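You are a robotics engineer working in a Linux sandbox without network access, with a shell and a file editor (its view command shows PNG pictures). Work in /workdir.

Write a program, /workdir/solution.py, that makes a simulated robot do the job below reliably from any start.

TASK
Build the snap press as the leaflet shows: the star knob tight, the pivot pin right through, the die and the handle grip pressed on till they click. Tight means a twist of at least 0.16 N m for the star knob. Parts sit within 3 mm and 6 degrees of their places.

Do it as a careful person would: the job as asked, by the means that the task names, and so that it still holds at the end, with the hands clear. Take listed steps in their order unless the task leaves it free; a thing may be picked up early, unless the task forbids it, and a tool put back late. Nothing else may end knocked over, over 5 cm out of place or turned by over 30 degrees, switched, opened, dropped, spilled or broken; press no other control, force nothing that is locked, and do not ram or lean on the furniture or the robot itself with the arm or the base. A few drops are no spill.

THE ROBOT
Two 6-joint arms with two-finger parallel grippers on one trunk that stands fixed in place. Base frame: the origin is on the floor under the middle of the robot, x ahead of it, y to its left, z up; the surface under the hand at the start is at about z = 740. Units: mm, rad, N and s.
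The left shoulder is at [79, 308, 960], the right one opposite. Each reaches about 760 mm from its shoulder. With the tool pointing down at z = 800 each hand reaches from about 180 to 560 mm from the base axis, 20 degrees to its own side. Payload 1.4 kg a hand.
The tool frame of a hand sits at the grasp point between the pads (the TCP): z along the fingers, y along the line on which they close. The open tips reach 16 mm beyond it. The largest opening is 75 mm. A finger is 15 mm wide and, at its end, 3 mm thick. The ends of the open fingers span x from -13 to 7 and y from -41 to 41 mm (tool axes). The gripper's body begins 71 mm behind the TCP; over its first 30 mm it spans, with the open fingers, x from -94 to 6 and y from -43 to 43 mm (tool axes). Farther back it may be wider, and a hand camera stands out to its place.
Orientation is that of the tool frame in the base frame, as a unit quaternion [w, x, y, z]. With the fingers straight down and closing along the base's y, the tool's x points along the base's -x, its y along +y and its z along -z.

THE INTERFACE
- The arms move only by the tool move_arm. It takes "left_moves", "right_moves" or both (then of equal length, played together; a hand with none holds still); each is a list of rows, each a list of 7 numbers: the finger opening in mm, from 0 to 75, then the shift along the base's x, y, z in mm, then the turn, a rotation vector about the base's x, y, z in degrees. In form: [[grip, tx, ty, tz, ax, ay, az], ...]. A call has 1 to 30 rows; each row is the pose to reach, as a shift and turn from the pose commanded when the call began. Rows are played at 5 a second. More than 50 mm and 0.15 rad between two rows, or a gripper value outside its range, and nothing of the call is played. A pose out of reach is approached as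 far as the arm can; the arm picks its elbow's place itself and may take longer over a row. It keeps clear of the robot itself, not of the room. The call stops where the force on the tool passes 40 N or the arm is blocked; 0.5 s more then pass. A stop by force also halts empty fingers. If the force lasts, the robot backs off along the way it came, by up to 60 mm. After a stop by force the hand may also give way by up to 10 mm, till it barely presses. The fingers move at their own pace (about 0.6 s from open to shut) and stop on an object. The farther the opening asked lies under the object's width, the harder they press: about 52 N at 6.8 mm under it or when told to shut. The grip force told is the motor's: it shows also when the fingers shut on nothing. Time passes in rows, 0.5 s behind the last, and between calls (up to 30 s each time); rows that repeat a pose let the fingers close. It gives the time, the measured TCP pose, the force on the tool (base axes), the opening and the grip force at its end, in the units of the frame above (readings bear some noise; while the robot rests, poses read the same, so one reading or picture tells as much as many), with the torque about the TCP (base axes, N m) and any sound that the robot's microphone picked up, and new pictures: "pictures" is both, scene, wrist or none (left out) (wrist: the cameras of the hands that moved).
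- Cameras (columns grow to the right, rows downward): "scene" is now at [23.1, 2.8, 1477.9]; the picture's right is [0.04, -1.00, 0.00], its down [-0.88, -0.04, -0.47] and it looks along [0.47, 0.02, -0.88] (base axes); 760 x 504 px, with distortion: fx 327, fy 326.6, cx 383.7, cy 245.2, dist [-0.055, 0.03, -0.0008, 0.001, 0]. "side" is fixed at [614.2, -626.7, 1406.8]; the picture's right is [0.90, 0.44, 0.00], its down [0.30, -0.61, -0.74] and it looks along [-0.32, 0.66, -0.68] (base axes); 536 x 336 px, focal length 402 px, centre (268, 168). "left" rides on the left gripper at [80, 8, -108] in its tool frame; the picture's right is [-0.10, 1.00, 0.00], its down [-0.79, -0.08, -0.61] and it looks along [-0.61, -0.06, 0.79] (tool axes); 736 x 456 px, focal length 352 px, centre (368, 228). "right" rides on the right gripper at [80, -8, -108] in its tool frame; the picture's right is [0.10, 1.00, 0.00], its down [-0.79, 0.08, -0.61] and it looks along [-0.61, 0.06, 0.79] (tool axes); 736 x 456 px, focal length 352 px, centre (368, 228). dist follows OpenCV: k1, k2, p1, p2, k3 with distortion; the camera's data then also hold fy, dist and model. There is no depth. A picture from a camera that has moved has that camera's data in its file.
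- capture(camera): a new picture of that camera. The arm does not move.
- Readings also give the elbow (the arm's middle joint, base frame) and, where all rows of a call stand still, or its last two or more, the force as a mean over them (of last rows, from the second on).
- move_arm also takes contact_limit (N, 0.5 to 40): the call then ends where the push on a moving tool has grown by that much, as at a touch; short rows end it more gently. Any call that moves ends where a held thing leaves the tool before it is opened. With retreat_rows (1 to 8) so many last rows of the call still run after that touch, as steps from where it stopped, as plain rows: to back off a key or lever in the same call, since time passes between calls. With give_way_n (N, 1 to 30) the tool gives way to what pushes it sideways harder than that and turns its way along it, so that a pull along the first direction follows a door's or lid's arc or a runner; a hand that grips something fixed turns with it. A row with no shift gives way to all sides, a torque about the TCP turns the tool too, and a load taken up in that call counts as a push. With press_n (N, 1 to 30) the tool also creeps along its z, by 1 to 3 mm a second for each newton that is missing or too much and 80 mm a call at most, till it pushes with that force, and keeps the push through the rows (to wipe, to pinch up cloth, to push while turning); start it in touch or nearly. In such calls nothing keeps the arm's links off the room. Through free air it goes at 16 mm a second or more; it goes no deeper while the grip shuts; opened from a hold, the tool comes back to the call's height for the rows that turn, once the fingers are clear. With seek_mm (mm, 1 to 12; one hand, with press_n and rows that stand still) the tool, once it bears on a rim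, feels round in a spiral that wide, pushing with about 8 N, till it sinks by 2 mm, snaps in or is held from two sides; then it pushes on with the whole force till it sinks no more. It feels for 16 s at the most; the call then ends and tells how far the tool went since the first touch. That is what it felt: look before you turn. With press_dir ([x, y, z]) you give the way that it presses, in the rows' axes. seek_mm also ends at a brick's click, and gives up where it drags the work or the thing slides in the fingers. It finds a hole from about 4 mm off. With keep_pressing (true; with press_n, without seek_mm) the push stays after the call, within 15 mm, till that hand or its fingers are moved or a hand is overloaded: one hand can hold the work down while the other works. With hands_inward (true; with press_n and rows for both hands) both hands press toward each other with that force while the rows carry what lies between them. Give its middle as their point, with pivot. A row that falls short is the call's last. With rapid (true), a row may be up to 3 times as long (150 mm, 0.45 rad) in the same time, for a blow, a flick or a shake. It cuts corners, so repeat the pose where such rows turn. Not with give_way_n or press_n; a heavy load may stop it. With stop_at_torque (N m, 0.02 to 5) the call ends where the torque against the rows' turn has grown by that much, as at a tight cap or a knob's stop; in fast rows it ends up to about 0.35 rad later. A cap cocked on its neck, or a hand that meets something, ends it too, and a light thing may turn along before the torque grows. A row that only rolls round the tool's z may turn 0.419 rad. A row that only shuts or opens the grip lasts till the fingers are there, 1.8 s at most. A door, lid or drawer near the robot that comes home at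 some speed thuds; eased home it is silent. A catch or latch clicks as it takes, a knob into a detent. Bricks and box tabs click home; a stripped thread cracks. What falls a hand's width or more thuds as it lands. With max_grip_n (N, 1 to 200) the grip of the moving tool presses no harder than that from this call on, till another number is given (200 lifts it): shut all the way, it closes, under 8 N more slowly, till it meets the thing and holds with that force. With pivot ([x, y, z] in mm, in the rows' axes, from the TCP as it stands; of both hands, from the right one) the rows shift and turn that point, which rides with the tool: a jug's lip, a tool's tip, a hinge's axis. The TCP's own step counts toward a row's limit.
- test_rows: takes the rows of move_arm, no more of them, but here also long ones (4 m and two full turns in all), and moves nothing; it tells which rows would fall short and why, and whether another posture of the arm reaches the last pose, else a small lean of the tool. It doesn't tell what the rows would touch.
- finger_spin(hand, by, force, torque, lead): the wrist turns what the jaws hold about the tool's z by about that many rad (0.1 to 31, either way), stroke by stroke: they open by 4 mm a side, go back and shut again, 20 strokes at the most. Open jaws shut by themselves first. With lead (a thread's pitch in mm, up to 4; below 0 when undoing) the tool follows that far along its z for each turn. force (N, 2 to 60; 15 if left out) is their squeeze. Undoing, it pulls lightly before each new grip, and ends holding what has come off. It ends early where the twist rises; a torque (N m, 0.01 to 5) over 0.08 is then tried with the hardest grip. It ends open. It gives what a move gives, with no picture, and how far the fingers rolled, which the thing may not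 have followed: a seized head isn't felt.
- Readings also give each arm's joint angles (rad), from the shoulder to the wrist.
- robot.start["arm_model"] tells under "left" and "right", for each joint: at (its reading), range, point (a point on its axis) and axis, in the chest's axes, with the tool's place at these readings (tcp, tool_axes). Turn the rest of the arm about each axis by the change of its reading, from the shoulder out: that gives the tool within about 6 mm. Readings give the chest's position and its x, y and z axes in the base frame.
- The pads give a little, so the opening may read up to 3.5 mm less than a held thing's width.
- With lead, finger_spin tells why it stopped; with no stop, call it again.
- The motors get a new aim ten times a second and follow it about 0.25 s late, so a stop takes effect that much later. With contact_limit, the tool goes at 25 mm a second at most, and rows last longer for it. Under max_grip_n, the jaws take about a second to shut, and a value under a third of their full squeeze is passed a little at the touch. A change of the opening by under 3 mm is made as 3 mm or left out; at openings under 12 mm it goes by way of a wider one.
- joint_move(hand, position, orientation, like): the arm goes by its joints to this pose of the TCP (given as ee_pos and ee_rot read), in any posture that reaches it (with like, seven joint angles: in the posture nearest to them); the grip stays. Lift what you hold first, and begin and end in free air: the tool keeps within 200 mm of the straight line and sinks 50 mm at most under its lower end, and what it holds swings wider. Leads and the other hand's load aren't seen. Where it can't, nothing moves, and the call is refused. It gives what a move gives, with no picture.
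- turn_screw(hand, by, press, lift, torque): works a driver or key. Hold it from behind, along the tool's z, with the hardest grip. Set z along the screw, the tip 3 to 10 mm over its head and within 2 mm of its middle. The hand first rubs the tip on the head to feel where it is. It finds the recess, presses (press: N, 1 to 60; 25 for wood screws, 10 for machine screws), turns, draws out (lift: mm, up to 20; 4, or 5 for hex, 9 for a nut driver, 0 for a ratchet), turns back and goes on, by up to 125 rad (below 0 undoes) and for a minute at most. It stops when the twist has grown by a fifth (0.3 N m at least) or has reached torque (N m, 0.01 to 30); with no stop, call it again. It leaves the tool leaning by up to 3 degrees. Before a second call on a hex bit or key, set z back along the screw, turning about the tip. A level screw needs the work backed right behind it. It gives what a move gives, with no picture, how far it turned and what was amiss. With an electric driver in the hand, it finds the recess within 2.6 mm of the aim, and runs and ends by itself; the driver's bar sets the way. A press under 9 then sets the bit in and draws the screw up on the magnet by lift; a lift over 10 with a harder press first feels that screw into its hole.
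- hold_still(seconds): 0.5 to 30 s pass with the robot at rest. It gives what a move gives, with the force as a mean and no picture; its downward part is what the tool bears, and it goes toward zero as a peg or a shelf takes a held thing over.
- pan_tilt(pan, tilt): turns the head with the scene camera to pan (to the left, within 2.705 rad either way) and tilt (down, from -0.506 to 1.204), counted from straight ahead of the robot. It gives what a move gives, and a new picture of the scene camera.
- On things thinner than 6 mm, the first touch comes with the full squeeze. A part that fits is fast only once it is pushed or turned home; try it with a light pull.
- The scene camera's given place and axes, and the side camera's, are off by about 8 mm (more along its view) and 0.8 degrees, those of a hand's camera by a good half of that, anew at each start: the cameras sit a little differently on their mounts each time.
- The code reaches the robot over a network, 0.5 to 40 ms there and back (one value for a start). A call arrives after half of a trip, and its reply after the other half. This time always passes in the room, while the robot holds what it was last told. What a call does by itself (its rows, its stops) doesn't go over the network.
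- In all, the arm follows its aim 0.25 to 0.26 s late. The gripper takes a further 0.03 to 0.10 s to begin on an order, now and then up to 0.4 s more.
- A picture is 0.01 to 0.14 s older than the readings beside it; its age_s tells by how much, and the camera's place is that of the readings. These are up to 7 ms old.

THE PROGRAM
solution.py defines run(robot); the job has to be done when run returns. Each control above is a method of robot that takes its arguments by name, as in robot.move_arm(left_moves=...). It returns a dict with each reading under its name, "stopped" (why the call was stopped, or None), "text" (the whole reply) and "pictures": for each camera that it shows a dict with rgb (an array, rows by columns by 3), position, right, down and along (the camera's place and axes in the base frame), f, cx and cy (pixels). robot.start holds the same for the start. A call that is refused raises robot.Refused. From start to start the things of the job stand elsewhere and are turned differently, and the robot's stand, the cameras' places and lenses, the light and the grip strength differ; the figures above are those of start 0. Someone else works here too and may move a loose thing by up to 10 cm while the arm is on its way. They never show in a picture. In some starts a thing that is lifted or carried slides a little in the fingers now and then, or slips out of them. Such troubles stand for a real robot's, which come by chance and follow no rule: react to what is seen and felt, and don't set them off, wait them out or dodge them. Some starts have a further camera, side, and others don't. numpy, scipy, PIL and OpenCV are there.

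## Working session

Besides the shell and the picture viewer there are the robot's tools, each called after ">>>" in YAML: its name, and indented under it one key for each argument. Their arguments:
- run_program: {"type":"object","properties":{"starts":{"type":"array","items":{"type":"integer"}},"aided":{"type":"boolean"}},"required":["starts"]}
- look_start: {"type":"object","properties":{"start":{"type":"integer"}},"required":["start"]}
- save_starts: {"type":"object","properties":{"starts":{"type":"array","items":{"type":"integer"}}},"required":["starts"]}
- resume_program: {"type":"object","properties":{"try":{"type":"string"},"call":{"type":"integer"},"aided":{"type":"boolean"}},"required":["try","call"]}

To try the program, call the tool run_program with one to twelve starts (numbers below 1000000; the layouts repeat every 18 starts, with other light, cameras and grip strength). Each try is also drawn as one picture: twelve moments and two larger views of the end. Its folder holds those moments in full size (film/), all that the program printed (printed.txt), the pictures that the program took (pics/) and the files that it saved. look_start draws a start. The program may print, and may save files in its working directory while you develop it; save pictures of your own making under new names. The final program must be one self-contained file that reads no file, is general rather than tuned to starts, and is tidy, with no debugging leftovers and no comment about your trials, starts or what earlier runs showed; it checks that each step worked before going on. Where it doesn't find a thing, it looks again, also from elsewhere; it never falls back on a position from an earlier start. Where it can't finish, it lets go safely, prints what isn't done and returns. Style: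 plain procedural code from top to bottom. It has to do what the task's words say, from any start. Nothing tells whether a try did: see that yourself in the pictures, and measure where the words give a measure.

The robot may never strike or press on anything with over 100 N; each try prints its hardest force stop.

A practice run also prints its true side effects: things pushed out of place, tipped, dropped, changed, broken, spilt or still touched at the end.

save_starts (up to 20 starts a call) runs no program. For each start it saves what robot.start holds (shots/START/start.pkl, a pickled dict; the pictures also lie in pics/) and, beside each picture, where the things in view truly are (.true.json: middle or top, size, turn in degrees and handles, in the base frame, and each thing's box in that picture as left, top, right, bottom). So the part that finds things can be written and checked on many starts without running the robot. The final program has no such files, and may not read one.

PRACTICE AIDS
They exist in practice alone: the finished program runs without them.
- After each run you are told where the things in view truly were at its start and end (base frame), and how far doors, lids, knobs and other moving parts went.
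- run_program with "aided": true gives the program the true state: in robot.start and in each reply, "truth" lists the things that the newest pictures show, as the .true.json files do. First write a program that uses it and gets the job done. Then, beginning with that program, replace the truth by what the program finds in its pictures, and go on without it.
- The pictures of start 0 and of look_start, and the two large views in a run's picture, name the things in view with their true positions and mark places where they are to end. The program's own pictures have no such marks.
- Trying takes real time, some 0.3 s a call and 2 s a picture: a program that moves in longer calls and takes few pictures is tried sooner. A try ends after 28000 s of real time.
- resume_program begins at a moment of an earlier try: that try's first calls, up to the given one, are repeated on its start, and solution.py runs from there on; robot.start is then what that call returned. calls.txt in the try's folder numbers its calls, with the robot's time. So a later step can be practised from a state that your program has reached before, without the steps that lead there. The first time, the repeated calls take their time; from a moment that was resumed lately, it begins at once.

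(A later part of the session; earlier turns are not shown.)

```bash
cd /workdir; cat src/e_plan.py src/f_move.py src/g_calib.py
```

```text
# ------------------------------------------------------------------ keeping clear

def block(x0, x1, y0, y1, z0, z1):
    return build(solid(slab(x0, x1, y0, y1, z0, z1), 'none'))


def finger_balls():
    """Balls that fill the finger on the +y side, for a closed hand."""
    balls = []
    for z in (12.5, 8, 2, -5, -13, -23, -35, -48, -70):
        front, back, outer = (np.interp(-z, -FINGER[:, 0], FINGER[:, k]) for k in (1, 2, 3))
        r = max(outer / 2, 1.6)
        count = min(4, int((front - back) / 7) + 2)
        balls += [(x, r, z, r) for x in np.linspace(back + r, front + 1 - r, count)]
    return np.array(balls)


FINGER_BALLS = finger_balls()
HAND_BALLS = np.array([(x, y, -80, 17) for x in (-81, -56, -31, -7) for y in (-34, -11, 11, 34)]
                      + [(-44, 0, z, 34) for z in (-110, -135, -160)] + [(-85, 0, -105, 22)]
                      + [(x, 0, -128, 11) for x in (0, 20, 40, 60)] + [(87, 0, -118, 26)], float)
LINK_BALLS = {3: [(0, 0, 0, 46), (0, 0, -74, 40), (62, 0, -70, 44)],
              2: [(x, 0, 60, 46) for x in (0, 60, 120, 180)],
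              1: [(0, 0, z, 50) for z in (264, 210, 140, 70, 0)]}
STAND = block(-300, 100, -300, 300, -130, -65)
POLE = block(-90, 30, -50, 50, 890, 1600)
FAR = 40.


def balls_at(arm, q, opening, held=None):
    """Centres and radii of the balls that stand for an arm, for rows of joint angles (and of openings)."""
    frames = frames_at(arm, np.atleast_2d(q))
    groups = [(6, FINGER_BALLS), (6, FINGER_BALLS * [1, -1, 1, 1]), (6, HAND_BALLS)]
    if held:
        skin = apply(held['T'], MODELS[held['name']]['skin'])
        groups.append((6, np.c_[skin, np.zeros(len(skin))]))
    groups += [(link, np.array(balls, float)) for link, balls in LINK_BALLS.items()]
    centres = [placed(frames[:, link], balls[:, :3]) for link, balls in groups]
    apart = frames[:, None, 6, :3, 1] * np.reshape(opening, (-1, 1, 1)) / 2
    centres[:2] = centres[0] + apart, centres[1] - apart
    return np.concatenate(centres, 1), np.concatenate([balls[:, 3] for _, balls in groups])


def distance_to(world, points, radii=0.):
    """How far balls are from the nearest solid of the world, up to FAR."""
    flat, radii = points.reshape(-1, 3), np.broadcast_to(radii, points.shape[:-1]).ravel()
    best, reach = np.full(len(flat), FAR), radii + FAR
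    for model, T in world:
        corners = apply(T, model['V'])
        low, high = corners.min(0), corners.max(0)
        near = np.nonzero(flat[:, 2] < high[2] + reach)[0]
        for k in (1, 0):
            near = near[np.abs(flat[near, k] - (low[k] + high[k]) / 2) < (high[k] - low[k]) / 2 + reach[near]]
        local = apply(inv(T), flat[near])
        for solid_ in model['solids']:
            corner = solid_['corner']
            x, y, z = (np.abs(local - solid_['middle'])[:, solid_['order']] - solid_['half'] + [corner, corner, 0]).T
            side = np.hypot(np.maximum(x, 0), np.maximum(y, 0)) + np.minimum(np.maximum(x, y), 0) - corner
            away = np.hypot(np.maximum(side, 0), np.maximum(z, 0)) + np.minimum(np.maximum(side, z), 0)
            best[near] = np.minimum(best[near], away - radii[near])
    return best.reshape(points.shape[:-1])


def surroundings(*without):
    """Everything that an arm must not touch, as models with their poses."""
    things = [(MODELS[name], T) for name, T in state['things'].items() if name not in without]
    robot = [(STAND, foot(arm)) for arm in state['arms'].values()] + [(POLE, state['site'])]
    return things + robot + list(state['fixtures'].values())


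def clearance(arm, q, world, opening=None, held=None, alone=False, beside=None):
    """The least gap between an arm and the world, itself and (unless alone) the other arm."""
    centres, radii = balls_at(arm, q, arm['opening'] if opening is None else opening, held)
    least = distance_to(world, centres[:, :-3], radii[:-3]).min(1)
    hand = np.nonzero(radii > 10)[0][:-sum(map(len, LINK_BALLS.values()))]
    pairs = [(hand, centres[:, -3:], radii[-3:] - 15)]
    if not alone:
        other = partner_of(arm)
        theirs, sizes = balls_at(other, other['q'] if beside is None else beside, other['width'])
        near = (sizes > 4) & (norm(theirs[0, :, None] - centres[:, -11]).min(1) < 400)
        pairs.append((np.nonzero(radii > 4)[0], theirs[:, near], sizes[near] + 15))
    for mine, theirs, sizes in pairs:
        if len(sizes):
            a = centres[:, mine]
            square = np.sum(a * a, -1)[..., None] + np.sum(theirs ** 2, -1)[:, None] - 2 * a @ np.swapaxes(theirs, 1, 2)
            least = np.minimum(least, (np.sqrt(np.maximum(square, 0)) - radii[mine, None] - sizes).min((1, 2)))
    return least


LEVERAGE = np.array([600, 600, 450, 260, 190, 130])


def travel(a, b):
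    """About how far any point of an arm goes between two sets of joint angles."""
    return norm((a - b) * LEVERAGE)


def find_path(arm, goal, world, margin):
    """Joint angles that lead clear of everything from where the arm is to goal, or None."""
    def gaps(q):
        return clearance(arm, q, world, held=arm['held'])
    ends = np.array([arm['q'], goal])
    end_gaps = gaps(ends)

    def free(a, b):
        q = np.linspace(a, b, int(travel(a, b) / 12) + 2)
        wanted = np.min([g - 1.5 + .12 * travel(q, e) for e, g in zip(ends, end_gaps)], 0)
        return np.all(gaps(q) >= np.minimum(wanted, margin))
    if free(*ends):
        return list(ends)
    nodes = [ends]
    for T in tool_at(arm, ends):
        inward = unit((foot(arm)[:3, 3] - T[:3, 3]) * [1, 1, 0])
        q, room = joints_for(arm, np.array([pose(None, UP * up + inward * back) @ T for up, back in
                                            zip(*grid([30, 70, 120, 180, 240], [0, 40, 100]))]))
        nodes.append(q[room > .02])
    nodes.append(np.linspace(*ends, 7)[rng.integers(0, 7, 90)] + rng.normal(0, .3, (90, 6)) - [0, .25, 0, 0, 0, 0])
    nodes.append(np.linspace(*ends, 3)[rng.integers(0, 3, 20)] * [1, 0, 0, 0, 0, 1] + [0, -.1, -.1, -.3, 0, 0])
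    extra = np.vstack(nodes[1:])
    extra = extra[joint_room(extra - arm['model'][OFFSET]) > .03]
    nodes = np.vstack([ends, extra[gaps(extra) > margin]])
    length = travel(nodes[:, None], nodes) + 60
    tried = set()
    for _ in range(150):
        cost, before = dijkstra(length, indices=0, return_predecessors=True)
        if cost[1] > 1e5:
            break
        route = [1]
        while route[0]:
            route.insert(0, before[route[0]])
        for a, b in zip(route, route[1:]):
            if (a, b) not in tried and not free(nodes[a], nodes[b]):
                length[a, b] = length[b, a] = 1e6
                break
            tried.add((a, b))
        else:
            return list(nodes[route])
    return None


# ------------------------------------------------------------------ moving

STIFFNESS = np.array([80, 80, 80, 10, 10, 10.])


class Setback(Exception):
    """Something did not go as planned; the step may be tried again."""


def partner_of(arm):
    return state['arms'][OTHER[arm['hand']]]


def take_readings(reply):
    """Notes where both arms are after a call, and whether something has clicked."""
    state['clicked'] |= any(line.startswith('heard') and ('snap' in line or 'click' in line)
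                            for line in reply.get('text', '').splitlines())
    for hand, arm in state['arms'].items():
        read = read_joints(reply, hand)
        arm['way'] = np.clip(arm['way'] + (read - arm.get('read', read)) / .004, -1, 1)
        arm['read'], arm['width'] = read, float(reply[hand + '_grip_width'])
        arm['force'] = state['site'][:3, :3] @ reply[hand + '_contact_force']
        arm['moment'] = state['site'][:3, :3] @ reply[hand + '_moment']
        place_arm(arm)


def place_arm(arm):
    arm['q'] = arm['read'] + joint_error(arm, arm['read'], arm['way'], arm['load'])
    arm['T'] = tool_at(arm, arm['q'])
    if arm['held']:
        state['things'][arm['held']['name']] = arm['T'] @ arm['held']['T']


def droop(arm, q):
    """How far the soft joints give under the weight of what the hand holds."""
    return (weight_torques(q, arm['load']) - weight_torques(q, NO_LOAD)) / STIFFNESS


def aim_for(arm, q):
    """What the joints have to be told, to stand truly at q."""
    return q - joint_error(arm, q - arm['model'][OFFSET], load=arm['load']) - droop(arm, q)


def rows_for(arm, aims, opening):
    start = arm['foot'] @ chain(arm['aim'])[6]
    return [np.r_[opening, T[:3, 3] - start[:3, 3], np.degrees(rotvec(T[:3, :3] @ start[:3, :3].T))].tolist()
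            for T in arm['foot'] @ chain(aims)[:, 6]]


def play(arm, aims, other_aim=None, **options):
    """Commands joint readings, one after the other, while the other arm may go to an aim of its own."""
    other = partner_of(arm)
    for first in range(0, len(aims), 30):
        parts = [(arm, np.array(aims[first:first + 30]))]
        if other_aim is not None:
            parts.append((other, np.linspace(other['aim'], other_aim, len(parts[0][1]) + 1)[1:]))
        moves = {each['hand'] + '_moves': rows_for(each, part, each['opening']) for each, part in parts}
        reply = state['robot'].move_arm(**moves, **options)
        take_readings(reply)
        fell_short = reply['stopped'] or 'out of reach' in reply['text']
        for each, part in parts:
            each['aim'] = each['read'] if fell_short else part[-1]
        trace(arm, moves, reply)  #DBG
        if fell_short:
            break
    return reply


def rows_between(a, b, pace):
    """Joint angles from a to b, near enough to each other for one row each."""
    T = chain(np.linspace(a, b, 21))[:, 6]
    moved = norm(np.diff(T[:, :3, 3], axis=0)).max() * 20
    turned = norm(rotvec(T[1:, :3, :3] @ np.swapaxes(T[:-1, :3, :3], 1, 2))).max() * 20
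    return list(np.linspace(a, b, int(max(moved / pace, turned / min(.135, pace / 150))) + 2)[1:])


def move_to(arm, q, margin=15, **options):
    """Takes an arm through free air to the true joint angles q."""
    world = surroundings(arm['held'] and arm['held']['name'])
    path = find_path(arm, q, world, margin) or find_path(arm, q, world, margin / 2)
    if path is None:
        raise Setback('no free way for the %s arm' % arm['hand'])
    corners, aims = [arm['aim']] + [aim_for(arm, q) for q in path[1:]], []
    for a, b in zip(corners, corners[1:]):
        rows = rows_between(a, b, 30 if arm['held'] else 42)
        aims += [(a + rows[0]) / 2] + rows[:-1] + [(b + ([a] + rows)[-2]) / 2, b]
    reply = play(arm, aims + aims[-1:], **options)
    if reply['stopped']:
        raise Setback('the %s arm was stopped: %s' % (arm['hand'], reply['stopped']))
    return reply


def commanded(arm):
    """The pose that the tool has been told to take."""
    q = arm['q']
    for _ in range(3):
        q = q + arm['aim'] - aim_for(arm, q)
    return tool_at(arm, q)


def follow(arm, poses, **options):
    """Commands the tool through poses, one row each."""
    q, room = joints_for(arm, np.array(poses))
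    if room.min() < -.02:
        raise Setback('the %s arm does not reach far enough' % arm['hand'])
    return play(arm, [aim_for(arm, angles) for angles in q], **options)


def glide(arm, T, pace=10, **options):
    """Commands the tool along a straight line to pose T."""
    start = commanded(arm)
    way = gap(start, T)
    rows = int(max(norm(way[:3]) / pace, norm(way[3:]) / .1)) + 1
    return follow(arm, [start @ step(way * k / rows) for k in range(1, rows + 1)], **options)


def settle(arm, T, within=1.):
    """Makes up for what the soft joints leave between the tool and pose T."""
    for _ in range(5):
        miss = gap(arm['T'], T)
        if norm(miss[:3]) < within and norm(miss[3:]) < within * .01 or norm(gap(T, commanded(arm))[:3]) > 25:
            break
        glide(arm, commanded(arm) @ step(.8 * miss))


def approach(arm, T, within):
    """Takes the tool straight to pose T, and makes sure that nothing has held it up."""
    if norm(gap(arm['T'], T)[:3]) > 4:
        glide(arm, commanded(arm) @ inv(arm['T']) @ T)
    settle(arm, T, within)
    if norm(gap(arm['T'], T)[:3]) > 6:
        raise Setback('something is in the way of the %s hand' % arm['hand'])


def set_opening(arm, opening, **options):
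    arm['opening'] = float(opening)
    return play(arm, [arm['aim']] * 2, **options)


def park(arm):
    q = np.array([.75 * SIDE[arm['hand']], -.2, .25, -.25, 0, 0])
    if travel(arm['q'], q) > 60:
        move_to(arm, q)


def pushing(arm, T, force, point):
    """What the joints have to be told, to push with a force at a point while the tool stands at pose T."""
    q = joints_for(arm, T)[0]
    frames = frames_at(arm, q)
    wrench = np.r_[force, np.cross(point - frames[6, :3, 3], force)] / 1000
    return aim_for(arm, q) + screws(frames).T @ wrench / STIFFNESS


def bear(arm, poses, force, point, **options):
    """Commands the tool through poses while it pushes with a force at a point."""
    aims = [arm['aim']]
    for T in poses:
        aims += rows_between(aims[-1], pushing(arm, T, force, point), 20)
    return play(arm, aims[1:], **options)


# ------------------------------------------------------------------ calibrating the arms on the press

POSTURE_SLACK = spread(.4, .1)
RIGID = spread(.05, .02)


def nominal_mount(hand):
    s = SIDE[hand]
    along, right = unit([-.61, -.06 * s, .79]), np.array([-.0985 * s, .995, 0])
    right = unit(right - along * (along @ right))
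    return pose(np.array([right, np.cross(along, right), along]).T, (80, 8 * s, -108))


def new_view(rgb, f, centre, **more):
    return dict(rgb=rgb, image=rgb.astype(np.float32), f=float(f), centre=np.array(centre, float) - .5, **more)


def arms_as_balls(*hands):
    return [balls_at(arm, arm['q'], arm['opening']) for arm in map(state['arms'].get, hands)]


def take_view(arm):
    """A picture of a hand's camera, with all that is needed to tell where it was taken."""
    picture, other = state['robot'].capture(camera=arm['hand'])['pictures'][arm['hand']], partner_of(arm)
    return new_view(picture['rgb'], picture['f'], (picture['cx'], picture['cy']), hand=arm['hand'],
                    read=arm['read'], way=arm['way'], load=arm['load'], width=min(arm['width'], 75),
                    arms=arms_as_balls(other['hand']), partner=(round(other['width']), other['T']))


def camera_of(view):
    """A view's camera pose by its arm's calibration, and how that pose depends on the calibration."""
    arm = state['arms'][view['hand']]
    terms = error_terms(view['read'], view['way'], view['load'])
    frames = chain(view['read'] + np.sum(arm['model'][OFFSET.start:].reshape(4, 6) * terms, 0))
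    eye = step(arm['model'][TOOL]) @ arm['mount']
    to_tool = adjoint(inv(eye)) @ adjoint(pose(frames[6, :3, :3].T))
    by_joint = to_tool @ screws(frames)
    J = np.hstack([adjoint(inv(frames[6] @ eye)), adjoint(inv(arm['mount']))] + [by_joint * row for row in terms])
    return foot(arm) @ frames[6] @ eye, J


def camera_doubt(view):
    J = camera_of(view)[1]
    return J @ state['arms'][view['hand']]['doubt'] @ J.T + POSTURE_SLACK


def fingers_in(view, camera):
    """The hand's own fingers as a thing that stands in its picture."""
    return fingers(round(view['width'])), camera @ inv(state['arms'][view['hand']]['mount'])


def world_shot(view, *without, slack=POSTURE_SLACK * 2, camera=None):
    """A view made ready for fitting a thing in the work frame."""
    others = [(MODELS[name], T) for name, T in state['things'].items() if name not in without]
    if 'hand' not in view:
        return shot(view, view['camera'], spread(2, .25), others)
    camera = camera_of(view)[0] if camera is None else camera
    width, T = view['partner']
    return shot(view, camera, slack, others + [fingers_in(view, camera), (fingers(width), T)])


def find_mount(arm, views):
    """Finds where the camera sits on the hand from the fingers in its pictures."""
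    nominal = nominal_mount(arm['hand'])
    carry = adjoint(nominal)
    doubt = carry @ spread(5, .4) @ carry.T
    shots = [shot(view, nominal, RIGID) for view in views]
    tries = [fit(fingers(75), shift(0, y, z), doubt, shots[:2], WIDE, np.eye(4)) for y in (-5, 0, 5) for z in (-5, 0, 5)]
    found = fit(fingers(75), max(tries, key=lambda t: t['score'])['T'], doubt, shots, NEAR, np.eye(4))
    note('mount', arm['hand'], found['score'], gap(nominal, inv(found['T']) @ nominal))  #DBG
    arm['mount'] = inv(found['T']) @ nominal


def sight_press(view):
    """Measures a view's camera pose on the press, and notes it for the calibration if it is sound."""
    picture, doubt = world_shot(view, 'press', slack=RIGID), camera_doubt(view)
    camera = inv(picture['look'])
    unsure = math.sqrt(np.trace(doubt[3:5, 3:5]) + np.trace(doubt[:2, :2]) / 250 ** 2)
    starts = [np.eye(4)]
    if unsure > .025:
        turns = grid(*[np.arange(-3, 4) * .055] * 2)
        starts = [camera @ step([0, 0, 0, a, b, 0]) @ picture['look']
                  for a, b in zip(*turns) if math.hypot(a, b) < 2.5 * unsure]
    doubt = adjoint(camera) @ doubt @ adjoint(camera).T * 2
    rounds = WIDE if unsure > .008 else NEAR
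    tries = [fit(MODELS['press'], T, doubt, [picture], rounds[:2], np.eye(4)) for T in starts]
    found = fit(MODELS['press'], max(tries, key=merit)['T'], doubt, [picture], FINE, np.eye(4))
    note('sight', view['hand'], round(unsure / DEG, 2), round(found['score'], 2), found['count'])  #DBG
    if found['score'] < .4 or found['count'] < (150 if unsure > .025 else 40):
        return False
    seen = found['each'][0]
    carry = adjoint(inv(seen['T']))
    H, g = carry.T @ seen['H'] @ carry, -carry.T @ seen['g']
    share = np.linalg.inv(np.eye(6) + H @ POSTURE_SLACK)
    view['sighting'] = inv(picture['look'] @ found['T']), share @ H, share @ g
    return True


def merit(found):
    return found['score'] * found['count'] ** .25


def calibrate(arm):
    """Fits an arm's errors to all its sightings of the press; those that disagree count less."""
    for turn in range(4):
        H = np.diag(DOUBT ** -2.)
        g = H @ (USUAL - arm['model'])
        for view in arm['sightings']:
            (camera, J), (seen, A, b) = camera_of(view), view['sighting']
            b = b - A @ gap(seen, camera)
            view['misfit'] = b @ np.linalg.solve(A + np.linalg.inv(spread(50, 10)), b)
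            weight = 1 / (1 + view['misfit'] / 25) if turn else 1
            H, g = H + weight * J.T @ A @ J, g + weight * J.T @ b
        arm['doubt'] = np.linalg.inv(H)
        arm['model'] = arm['model'] + arm['doubt'] @ g
    place_arm(arm)


def learn_from(view):
    """Improves the arm's calibration with a new view, if the press shows in it."""
    if sight_press(view):
        arm = state['arms'][view['hand']]
        arm['sightings'].append({key: view[key] for key in ('hand', 'read', 'way', 'load', 'sighting')})
        calibrate(arm)
    return view
```

```bash
cd /workdir; cat src/j_grasp.py src/k_hold.py
```

```text
# ------------------------------------------------------------------ choosing grasps

# Faces to hold a part by: a frame whose y is the line of closing, the width there, and the x and z ranges.
HOLDS = {
    'die': [(np.eye(4), 22, (0, 0), (14, 21))],
    'head': [(shift(0, 62, 0), 28, (-12, 12), (40, 80)), (rz(90), 30, (52, 72), (40, 82)), (rz(90), 38, (25, 95), (8, 24))],
    'knob': [(np.eye(4), 31, (0, 0), (12, 19))],
    'spring': [(np.eye(4), 28, (0, 0), (8, 14))],
    'ram': [(np.eye(4), 29, (0, 0), (83, 87)), (np.eye(4), 16.2, (0, 0), (62, 76))],
    'lever': [(rz(90), 11.4, (22, 54), (-2, 8)), (rx(90), 24, (0, 0), (-54, -24))] * 2
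             + [(LENGTHWISE @ rz(a), 10.9, (0, 0), (82, 98)) for a in range(0, 180, 20)],
    'pin': [(np.eye(4), 15, (0, 0), (41, 48))],
    'grip': [(np.eye(4), 23, (0, 0), (25, 85))],
}
# For each part, in the order of fitting: what takes it, its place there, how far it goes in from the first touch,
# how far short of its place the fingers are to let go of it and may do so at most, and their push in N.
SEATS = {
    'die': dict(on='press', T=shift(0, 40, 18.3), entry=11, short=3, within=6.5, push=4),
    'head': dict(on='press', T=shift(0, -60, 85), entry=28, short=0, within=3.5, push=4),
    'knob': dict(on='press', T=shift(0, -60, 115), entry=15, short=7.5, within=10.5, push=3),
    'spring': dict(on='head', T=shift(0, 100, 30), entry=4, short=0, within=2, push=1.5),
    'ram': dict(on='head', T=shift(0, 100, -30), entry=64, short=2, within=8, push=6),
    'lever': dict(on='head', T=shift(0, 62, 73), entry=26, short=.5, within=2.5, push=1),
    'pin': dict(on='head', T=shift(21.5, 62, 73) @ ry(-90), entry=36.5, short=12, within=16, push=3),
    'grip': dict(on='lever', T=shift(0, 75.6, 0) @ LENGTHWISE, entry=45, short=0, within=25, push=4),
}
HOLDERS = {'die': [shift(-130, 270, 5)], 'ram': [shift(30, 200, 0)], 'pin': [PARTS['pin']['cradle']]}
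PAD = np.array([(x, 0, z) for x, z in zip(*grid(np.arange(-12, 4, 1.5), np.arange(-5, 12.6, 1.5))) if x > .7 * z - 13])
WIDER = 16


@functools.lru_cache(None)
def grasps_of(name):
    """Ways to hold a part: tool poses in its frame, their widths, and how sure a hold each gives."""
    part, found, mirror = [(MODELS[name], np.eye(4))], [], np.array([[[1, 1, 1]], [[1, -1, 1]]])
    n = (500 if PARTS[name]['round'] else 6000) // len(HOLDS[name])
    for frame, width, across, along in HOLDS[name]:
        G = ry(rng.uniform(0, 360, n)) @ rz(rng.choice([0, 180], n))
        on_pad = np.c_[rng.uniform(-3, 1, n), np.zeros(n), rng.uniform(0, 10, n)]
        G[:, :3, 3] = np.c_[rng.uniform(*across, n), np.zeros(n), rng.uniform(*along, n)]
        G[:, :3, 3] -= (G[:, :3, :3] @ on_pad[..., None])[..., 0]
        G = frame @ G
        fingers_ = ((FINGER_BALLS[:, :3] + [0, width / 2, 0]) * mirror).reshape(-1, 3)
        free = np.min([distance_to(part, placed(G @ shift(0, 0, back), fingers_), np.tile(FINGER_BALLS[:, 3], 2)).min(1)
                       for back in (2, -12, -30)], 0) > -.8
        G = G[free & (distance_to(part, placed(G, HAND_BALLS[:, :3]), HAND_BALLS[:, 3]).min(1) > 8)]
        touch = np.all([distance_to(part, placed(G, pad)) < .3 for pad in (PAD + [0, width / 2, 0]) * mirror], 0)
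        share = touch / np.maximum(touch.sum(1, keepdims=True), 1)
        centre = share @ PAD
        extent = np.sum(share * norm(PAD - centre[:, None]), 1)
        overhang = norm((placed(inv(G), np.array([LOADS[name][:3]]))[:, 0] - centre) * [1, 0, 1])
        sure = ramp(extent, 1.5, 4.5) * ramp(centre[:, 2], 12.5, 8) / (1 + overhang * LOADS[name][3] / (extent + .1) / 3)
        found.append((G[sure > .25], np.full(np.sum(sure > .25), float(width)), sure[sure > .25]))
    return [np.concatenate(column) for column in zip(*found)]


def turns_of(name):
    return rz(np.arange(0, 360, 15)) if PARTS[name]['round'] else np.eye(4)[None]


def seat_of(name):
    return state['things'][SEATS[name]['on']] @ SEATS[name]['T']


def seat_for(name, T):
    """A part's seat; for a round part, turned about its axis as the part at pose T is."""
    seat = seat_of(name)
    M = inv(seat) @ T
    return seat @ spin(2, math.atan2(M[1, 0] - M[0, 1], M[0, 0] + M[1, 1]) * PARTS[name]['round'])


def miss_of(name):
    """How a part stands off its seat."""
    return gap(seat_for(name, state['things'][name]), state['things'][name])


def way_in(name):
    """Poses that a part passes on its way into its seat."""
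    return [seat_of(name) @ shift(0, 0, height) for height in (SEATS[name]['short'], SEATS[name]['entry'] + 30)]


def way_up(T):
    return [T, shift(0, 0, 45) @ T]


def way_out(name):
    """Poses that a part passes when it is taken: straight up, or out along its seat's axis if it sits there."""
    T, miss = state['things'][name], miss_of(name)
    if norm(miss[:2]) < 7 and abs(miss[2]) < SEATS[name]['entry'] + 5 and norm(miss[3:]) < .3:
        return [T, T @ shift(0, 0, SEATS[name]['entry'] + 25 - miss[2])]
    return [T, shift(0, 0, 50) @ T]


def ease(arm, name, way, G, widths):
    """How easily each grasp lets an arm take a part along a way and let go of it at that way's first pose.

    Gives a figure from 0 to 1 for each grasp, and the tool's pose at the best turn of a round part.
    """
    T = turns_of(name)[:, None] @ G
    tools = np.array([P @ T for P in way] + [way[0] @ T @ shift(0, 0, -back) for back in (0, 15, 45)])
    opened = np.r_[np.zeros(len(way)), [WIDER] * 3][:, None]
    q, room = joints_for(arm, tools)
    room = room.min(0) * (np.ptp(q, axis=0).max(-1) < 1.8)
    lowest = placed(tools[0], HAND_BALLS[-1:, :3])[..., 0, 2] - HAND_BALLS[-1, 3]
    score = (room > .04) * (.25 + .75 * ramp(room, .04, .35)) * (lowest > TABLE_Z) * (tools[0, ..., 2, 2] < .2)
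    world, (turns, grasps) = surroundings(name), np.nonzero(score)
    for first in range(0, len(turns), 300):
        i, j = turns[first:first + 300], grasps[first:first + 300]
        gaps = clearance(arm, q[:, i, j].reshape(-1, 6), world, widths[j] + opened, alone=True).reshape(len(tools), -1).min(0)
        score[i, j] *= (gaps > .3) * (.3 + .7 * ramp(gaps, .3, 4))
    return score.max(0), tools[0, score.argmax(0), np.arange(len(G))]


def spare_places(name, count):
    """Random poses in which a part can be put down on a free part of the board."""
    rests = [rest for rest in PARTS[name]['rests'] if name not in HOLDERS or rest[2, 2] < .1]
    T = rz(rng.uniform(0, 360, 40 * count)) @ np.array(rests)[rng.integers(0, len(rests), 40 * count)]
    T = T @ pose(None, -MODELS[name]['middle'])
    T[:, :2, 3] += rng.uniform((-175, -300), (60, 300), (len(T), 2))
    T[:, 2, 3] -= placed(T, MODELS[name]['V'])[..., 2].min(1)
    skin = placed(T, MODELS[name]['skin'])
    others = [(MODELS[other], P) for other, P in state['things'].items() if other != name]
    free = (distance_to(others, skin).min(1) > 25) & (off_board(skin * 1.08).max(1) == 0)
    return list(T[free][:count]) + HOLDERS.get(name, [])


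def plan_carry(name):
    """The next carry that brings a part nearer its seat: the arm, the grasp, the tool's pose at the part, and
    where to put it down for another grasp (None where it goes straight to its seat)."""
    G, widths, sure = grasps_of(name)
    arms = list(state['arms'].values())

    def options(way, among=np.ones((2, len(G)), bool)):
        score, tools = np.zeros(among.shape), np.zeros(among.shape + (4, 4))
        for k, arm in enumerate(arms):
            if among[k].any():
                score[k, among[k]], tools[k, among[k]] = ease(arm, name, way, G[among[k]], widths[among[k]])
        return score, tools
    (start, tools), goal = options(way_out(name)), options(way_in(name))[0]
    routes = [(start * goal * sure, None)]
    if routes[0][0].max() < .12:
        wanted = np.zeros(start.shape, bool)
        for score in (start, goal):
            wanted.flat[np.argsort(-score * sure * rng.uniform(.5, 1, score.shape), None)[:len(G) // 4]] = True
        places = spare_places(name, 25 if PARTS[name]['round'] else 120)
        there = np.array([options(way_up(T), wanted & (start + goal > 0))[0] for T in places])
        onward = (there * goal * sure).max((1, 2))
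        if not (there * start).max((1, 2)) @ onward:
            there = np.array([options(way_up(T))[0] for T in places])
            onward = np.array([np.max(np.minimum((mine * there * sure).max((1, 2)), onward)) for mine in there]) / 10
        routes += [(np.minimum(start * mine * sure, further) / 3 + .01 * start * mine * sure * further, T)
                   for mine, further, T in zip(there, onward, places)]
    score, place = max(routes, key=lambda route: route[0].max())
    k, j = np.unravel_index(score.argmax(), score.shape)
    note('plan', name, arms[k]['hand'], 'direct' if place is None else place[:3, 3], 'score', score[k, j], 'start', start[k, j], 'goal', goal[k, j], 'sure', sure[j], 'w', widths[j], 'lean', angle_between(-UP, tools[k, j, :3, 2]), 'best', start.max(1), goal.max(1))  #DBG
    if not score[k, j]:
        raise Setback('no way to hold the ' + name)
    return arms[k], G[j], widths[j], tools[k, j], place


# ------------------------------------------------------------------ picking up and putting down

SQUEEZE = {'spring': 15}


def hold_doubt(held, mm=1.5, degrees=2.5):
    """A covariance for a held part's pose: it can slide and turn between the pads, but hardly across them."""
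    carry = adjoint(inv(held['grasp']))
    return carry @ spread((mm, .3, mm), (.7, degrees / (3 if held['name'] == 'spring' else 1), .7)) @ carry.T


def check_hold(arm):
    """Makes sure that the part is still in the fingers and notes if it has slid there. Gives the view."""
    held, view = arm['held'], take_view(arm)
    name, model = held['name'], MODELS[held['name']]
    if arm['width'] < held['width'] - 6:
        arm.update(held=None, load=NO_LOAD)
        lose(name)
        raise Setback('the %s has slipped from the fingers' % name)
    pictures, expected = [world_shot(view, name, slack=RIGID)], arm['T'] @ held['grasp']
    found = fit(model, expected, hold_doubt(held), pictures)
    if found['score'] < .8 * held['score']:
        starts = [arm['T'] @ shift(x, 0, z) @ ry(a) @ held['grasp'] for x, z, a in zip(*grid([-6, 0, 6], [-6, 0, 6], [-15, 0, 15]))]
        slid = max([fit(model, T, hold_doubt(held, 6, 15), pictures, prior=expected) for T in starts], key=merit)
        note('slid?', found['score'], slid['score'], six(gap(arm['T'], slid['T'] @ inv(held['grasp']))))  #DBG
        if merit(slid) > 1.3 * merit(found):
            found = slid
            held['T'] = held['grasp'] = inv(arm['T']) @ slid['T']
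            place_arm(arm)
    held['score'] = max(found['score'], .4)
    note('hold', name, keep('hold', [view]), 'w', arm['width'], 'score', found['score'], found['count'], six(gap(arm['T'], found['T'] @ inv(held['grasp']))), 'F', arm['force'])  #DBG
    return view


def pick(arm, name, G, width, T):
    """Takes a part with the tool at pose T, after a last look at it, and lifts it."""
    park(partner_of(arm))
    set_opening(arm, width + WIDER, max_grip_n=SQUEEZE.get(name, 200))
    move_to(arm, joints_for(arm, T @ shift(0, 0, -45))[0])
    view, P = learn_from(take_view(arm)), state['things'][name]
    mm = .7 if name == 'spring' else 2
    found = fit(MODELS[name], P, upright_doubt(name, P, (mm, mm, .5), (1, 1, 3)), [world_shot(view, name)])
    note('last look', name, keep('look', [view]), found['score'], found['count'], middle_of(name, found['T']) - middle_of(name, P))  #DBG
    try:
        if found['score'] < .27:
            raise Setback('the %s is not where it was' % name)
        state['things'][name], T = found['T'], found['T'] @ inv(P) @ T
        for back, within in ((22, 2), (5, 2), (0, 1)):
            approach(arm, T @ shift(0, 0, -back), within)
        set_opening(arm, 0)
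        note('at grasp', six(gap(T, arm['T'])), arm['force'], arm['width'])  #DBG
        if not width - 5 < arm['width'] < width + 5:
            raise Setback('the fingers missed the ' + name)
    except Setback:
        set_opening(arm, width + WIDER)
        glide(arm, T @ shift(0, 0, -55))
        lose(name)
        raise
    grasp = inv(G @ step(gap(T, arm['T']) * [1, 0, 1, 0, 1, 0]))
    arm.update(held=dict(name=name, T=grasp, grasp=grasp, width=width, score=.55),
               load=np.r_[apply(grasp, LOADS[name][:3]), LOADS[name][3]])
    glide(arm, way_out(name)[1] @ inv(grasp))
    check_hold(arm)


def let_go(arm):
    """Opens the fingers and draws them back."""
    arm['load'] = NO_LOAD
    glide(arm, arm['T'])
    width, arm['held'] = arm['held']['width'], None
    set_opening(arm, width + WIDER)
    glide(arm, arm['T'] @ shift(0, 0, -45))


def best_turn(arm, way):
    """The pose at the start of a way, turned so that the arm reaches it best with the part as it is held."""
    held = arm['held']
    score, tools = ease(arm, held['name'], way, inv(held['T'])[None], np.array([held['width']]))
    return tools[0] @ held['T'], score[0]


def put_down(arm, place):
    """Sets the held part down, for another grasp."""
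    name = arm['held']['name']
    place, score = (None, 0) if place is None else best_turn(arm, way_up(place))
    if not score:
        place, score = max((best_turn(arm, way_up(T)) for T in spare_places(name, 150)), key=lambda option: option[1])
    if not score:
        raise Setback('there is no place to put the %s down' % name)
    note('put down', name, place[:3, 3], score)  #DBG
    T = place @ inv(arm['held']['T'])
    move_to(arm, joints_for(arm, shift(0, 0, 45) @ T)[0])
    check_hold(arm)
    T = place @ inv(arm['held']['T'])
    for height in (35, 12, 4):
        approach(arm, shift(0, 0, height) @ T, 1.5)
    glide(arm, shift(0, 0, -9) @ commanded(arm), 3)
    note('down', six(gap(place, state['things'][name])), arm['force'])  #DBG
    let_go(arm)
    state['things'][name] = place
    found = fit_resting(name, place, [world_shot(take_view(arm), name)])
    note('lies', found['worth'], six(gap(place, found['T'])))  #DBG
    state['things'][name] = found['T']
    if found['worth'] < .3:
        lose(name)
```

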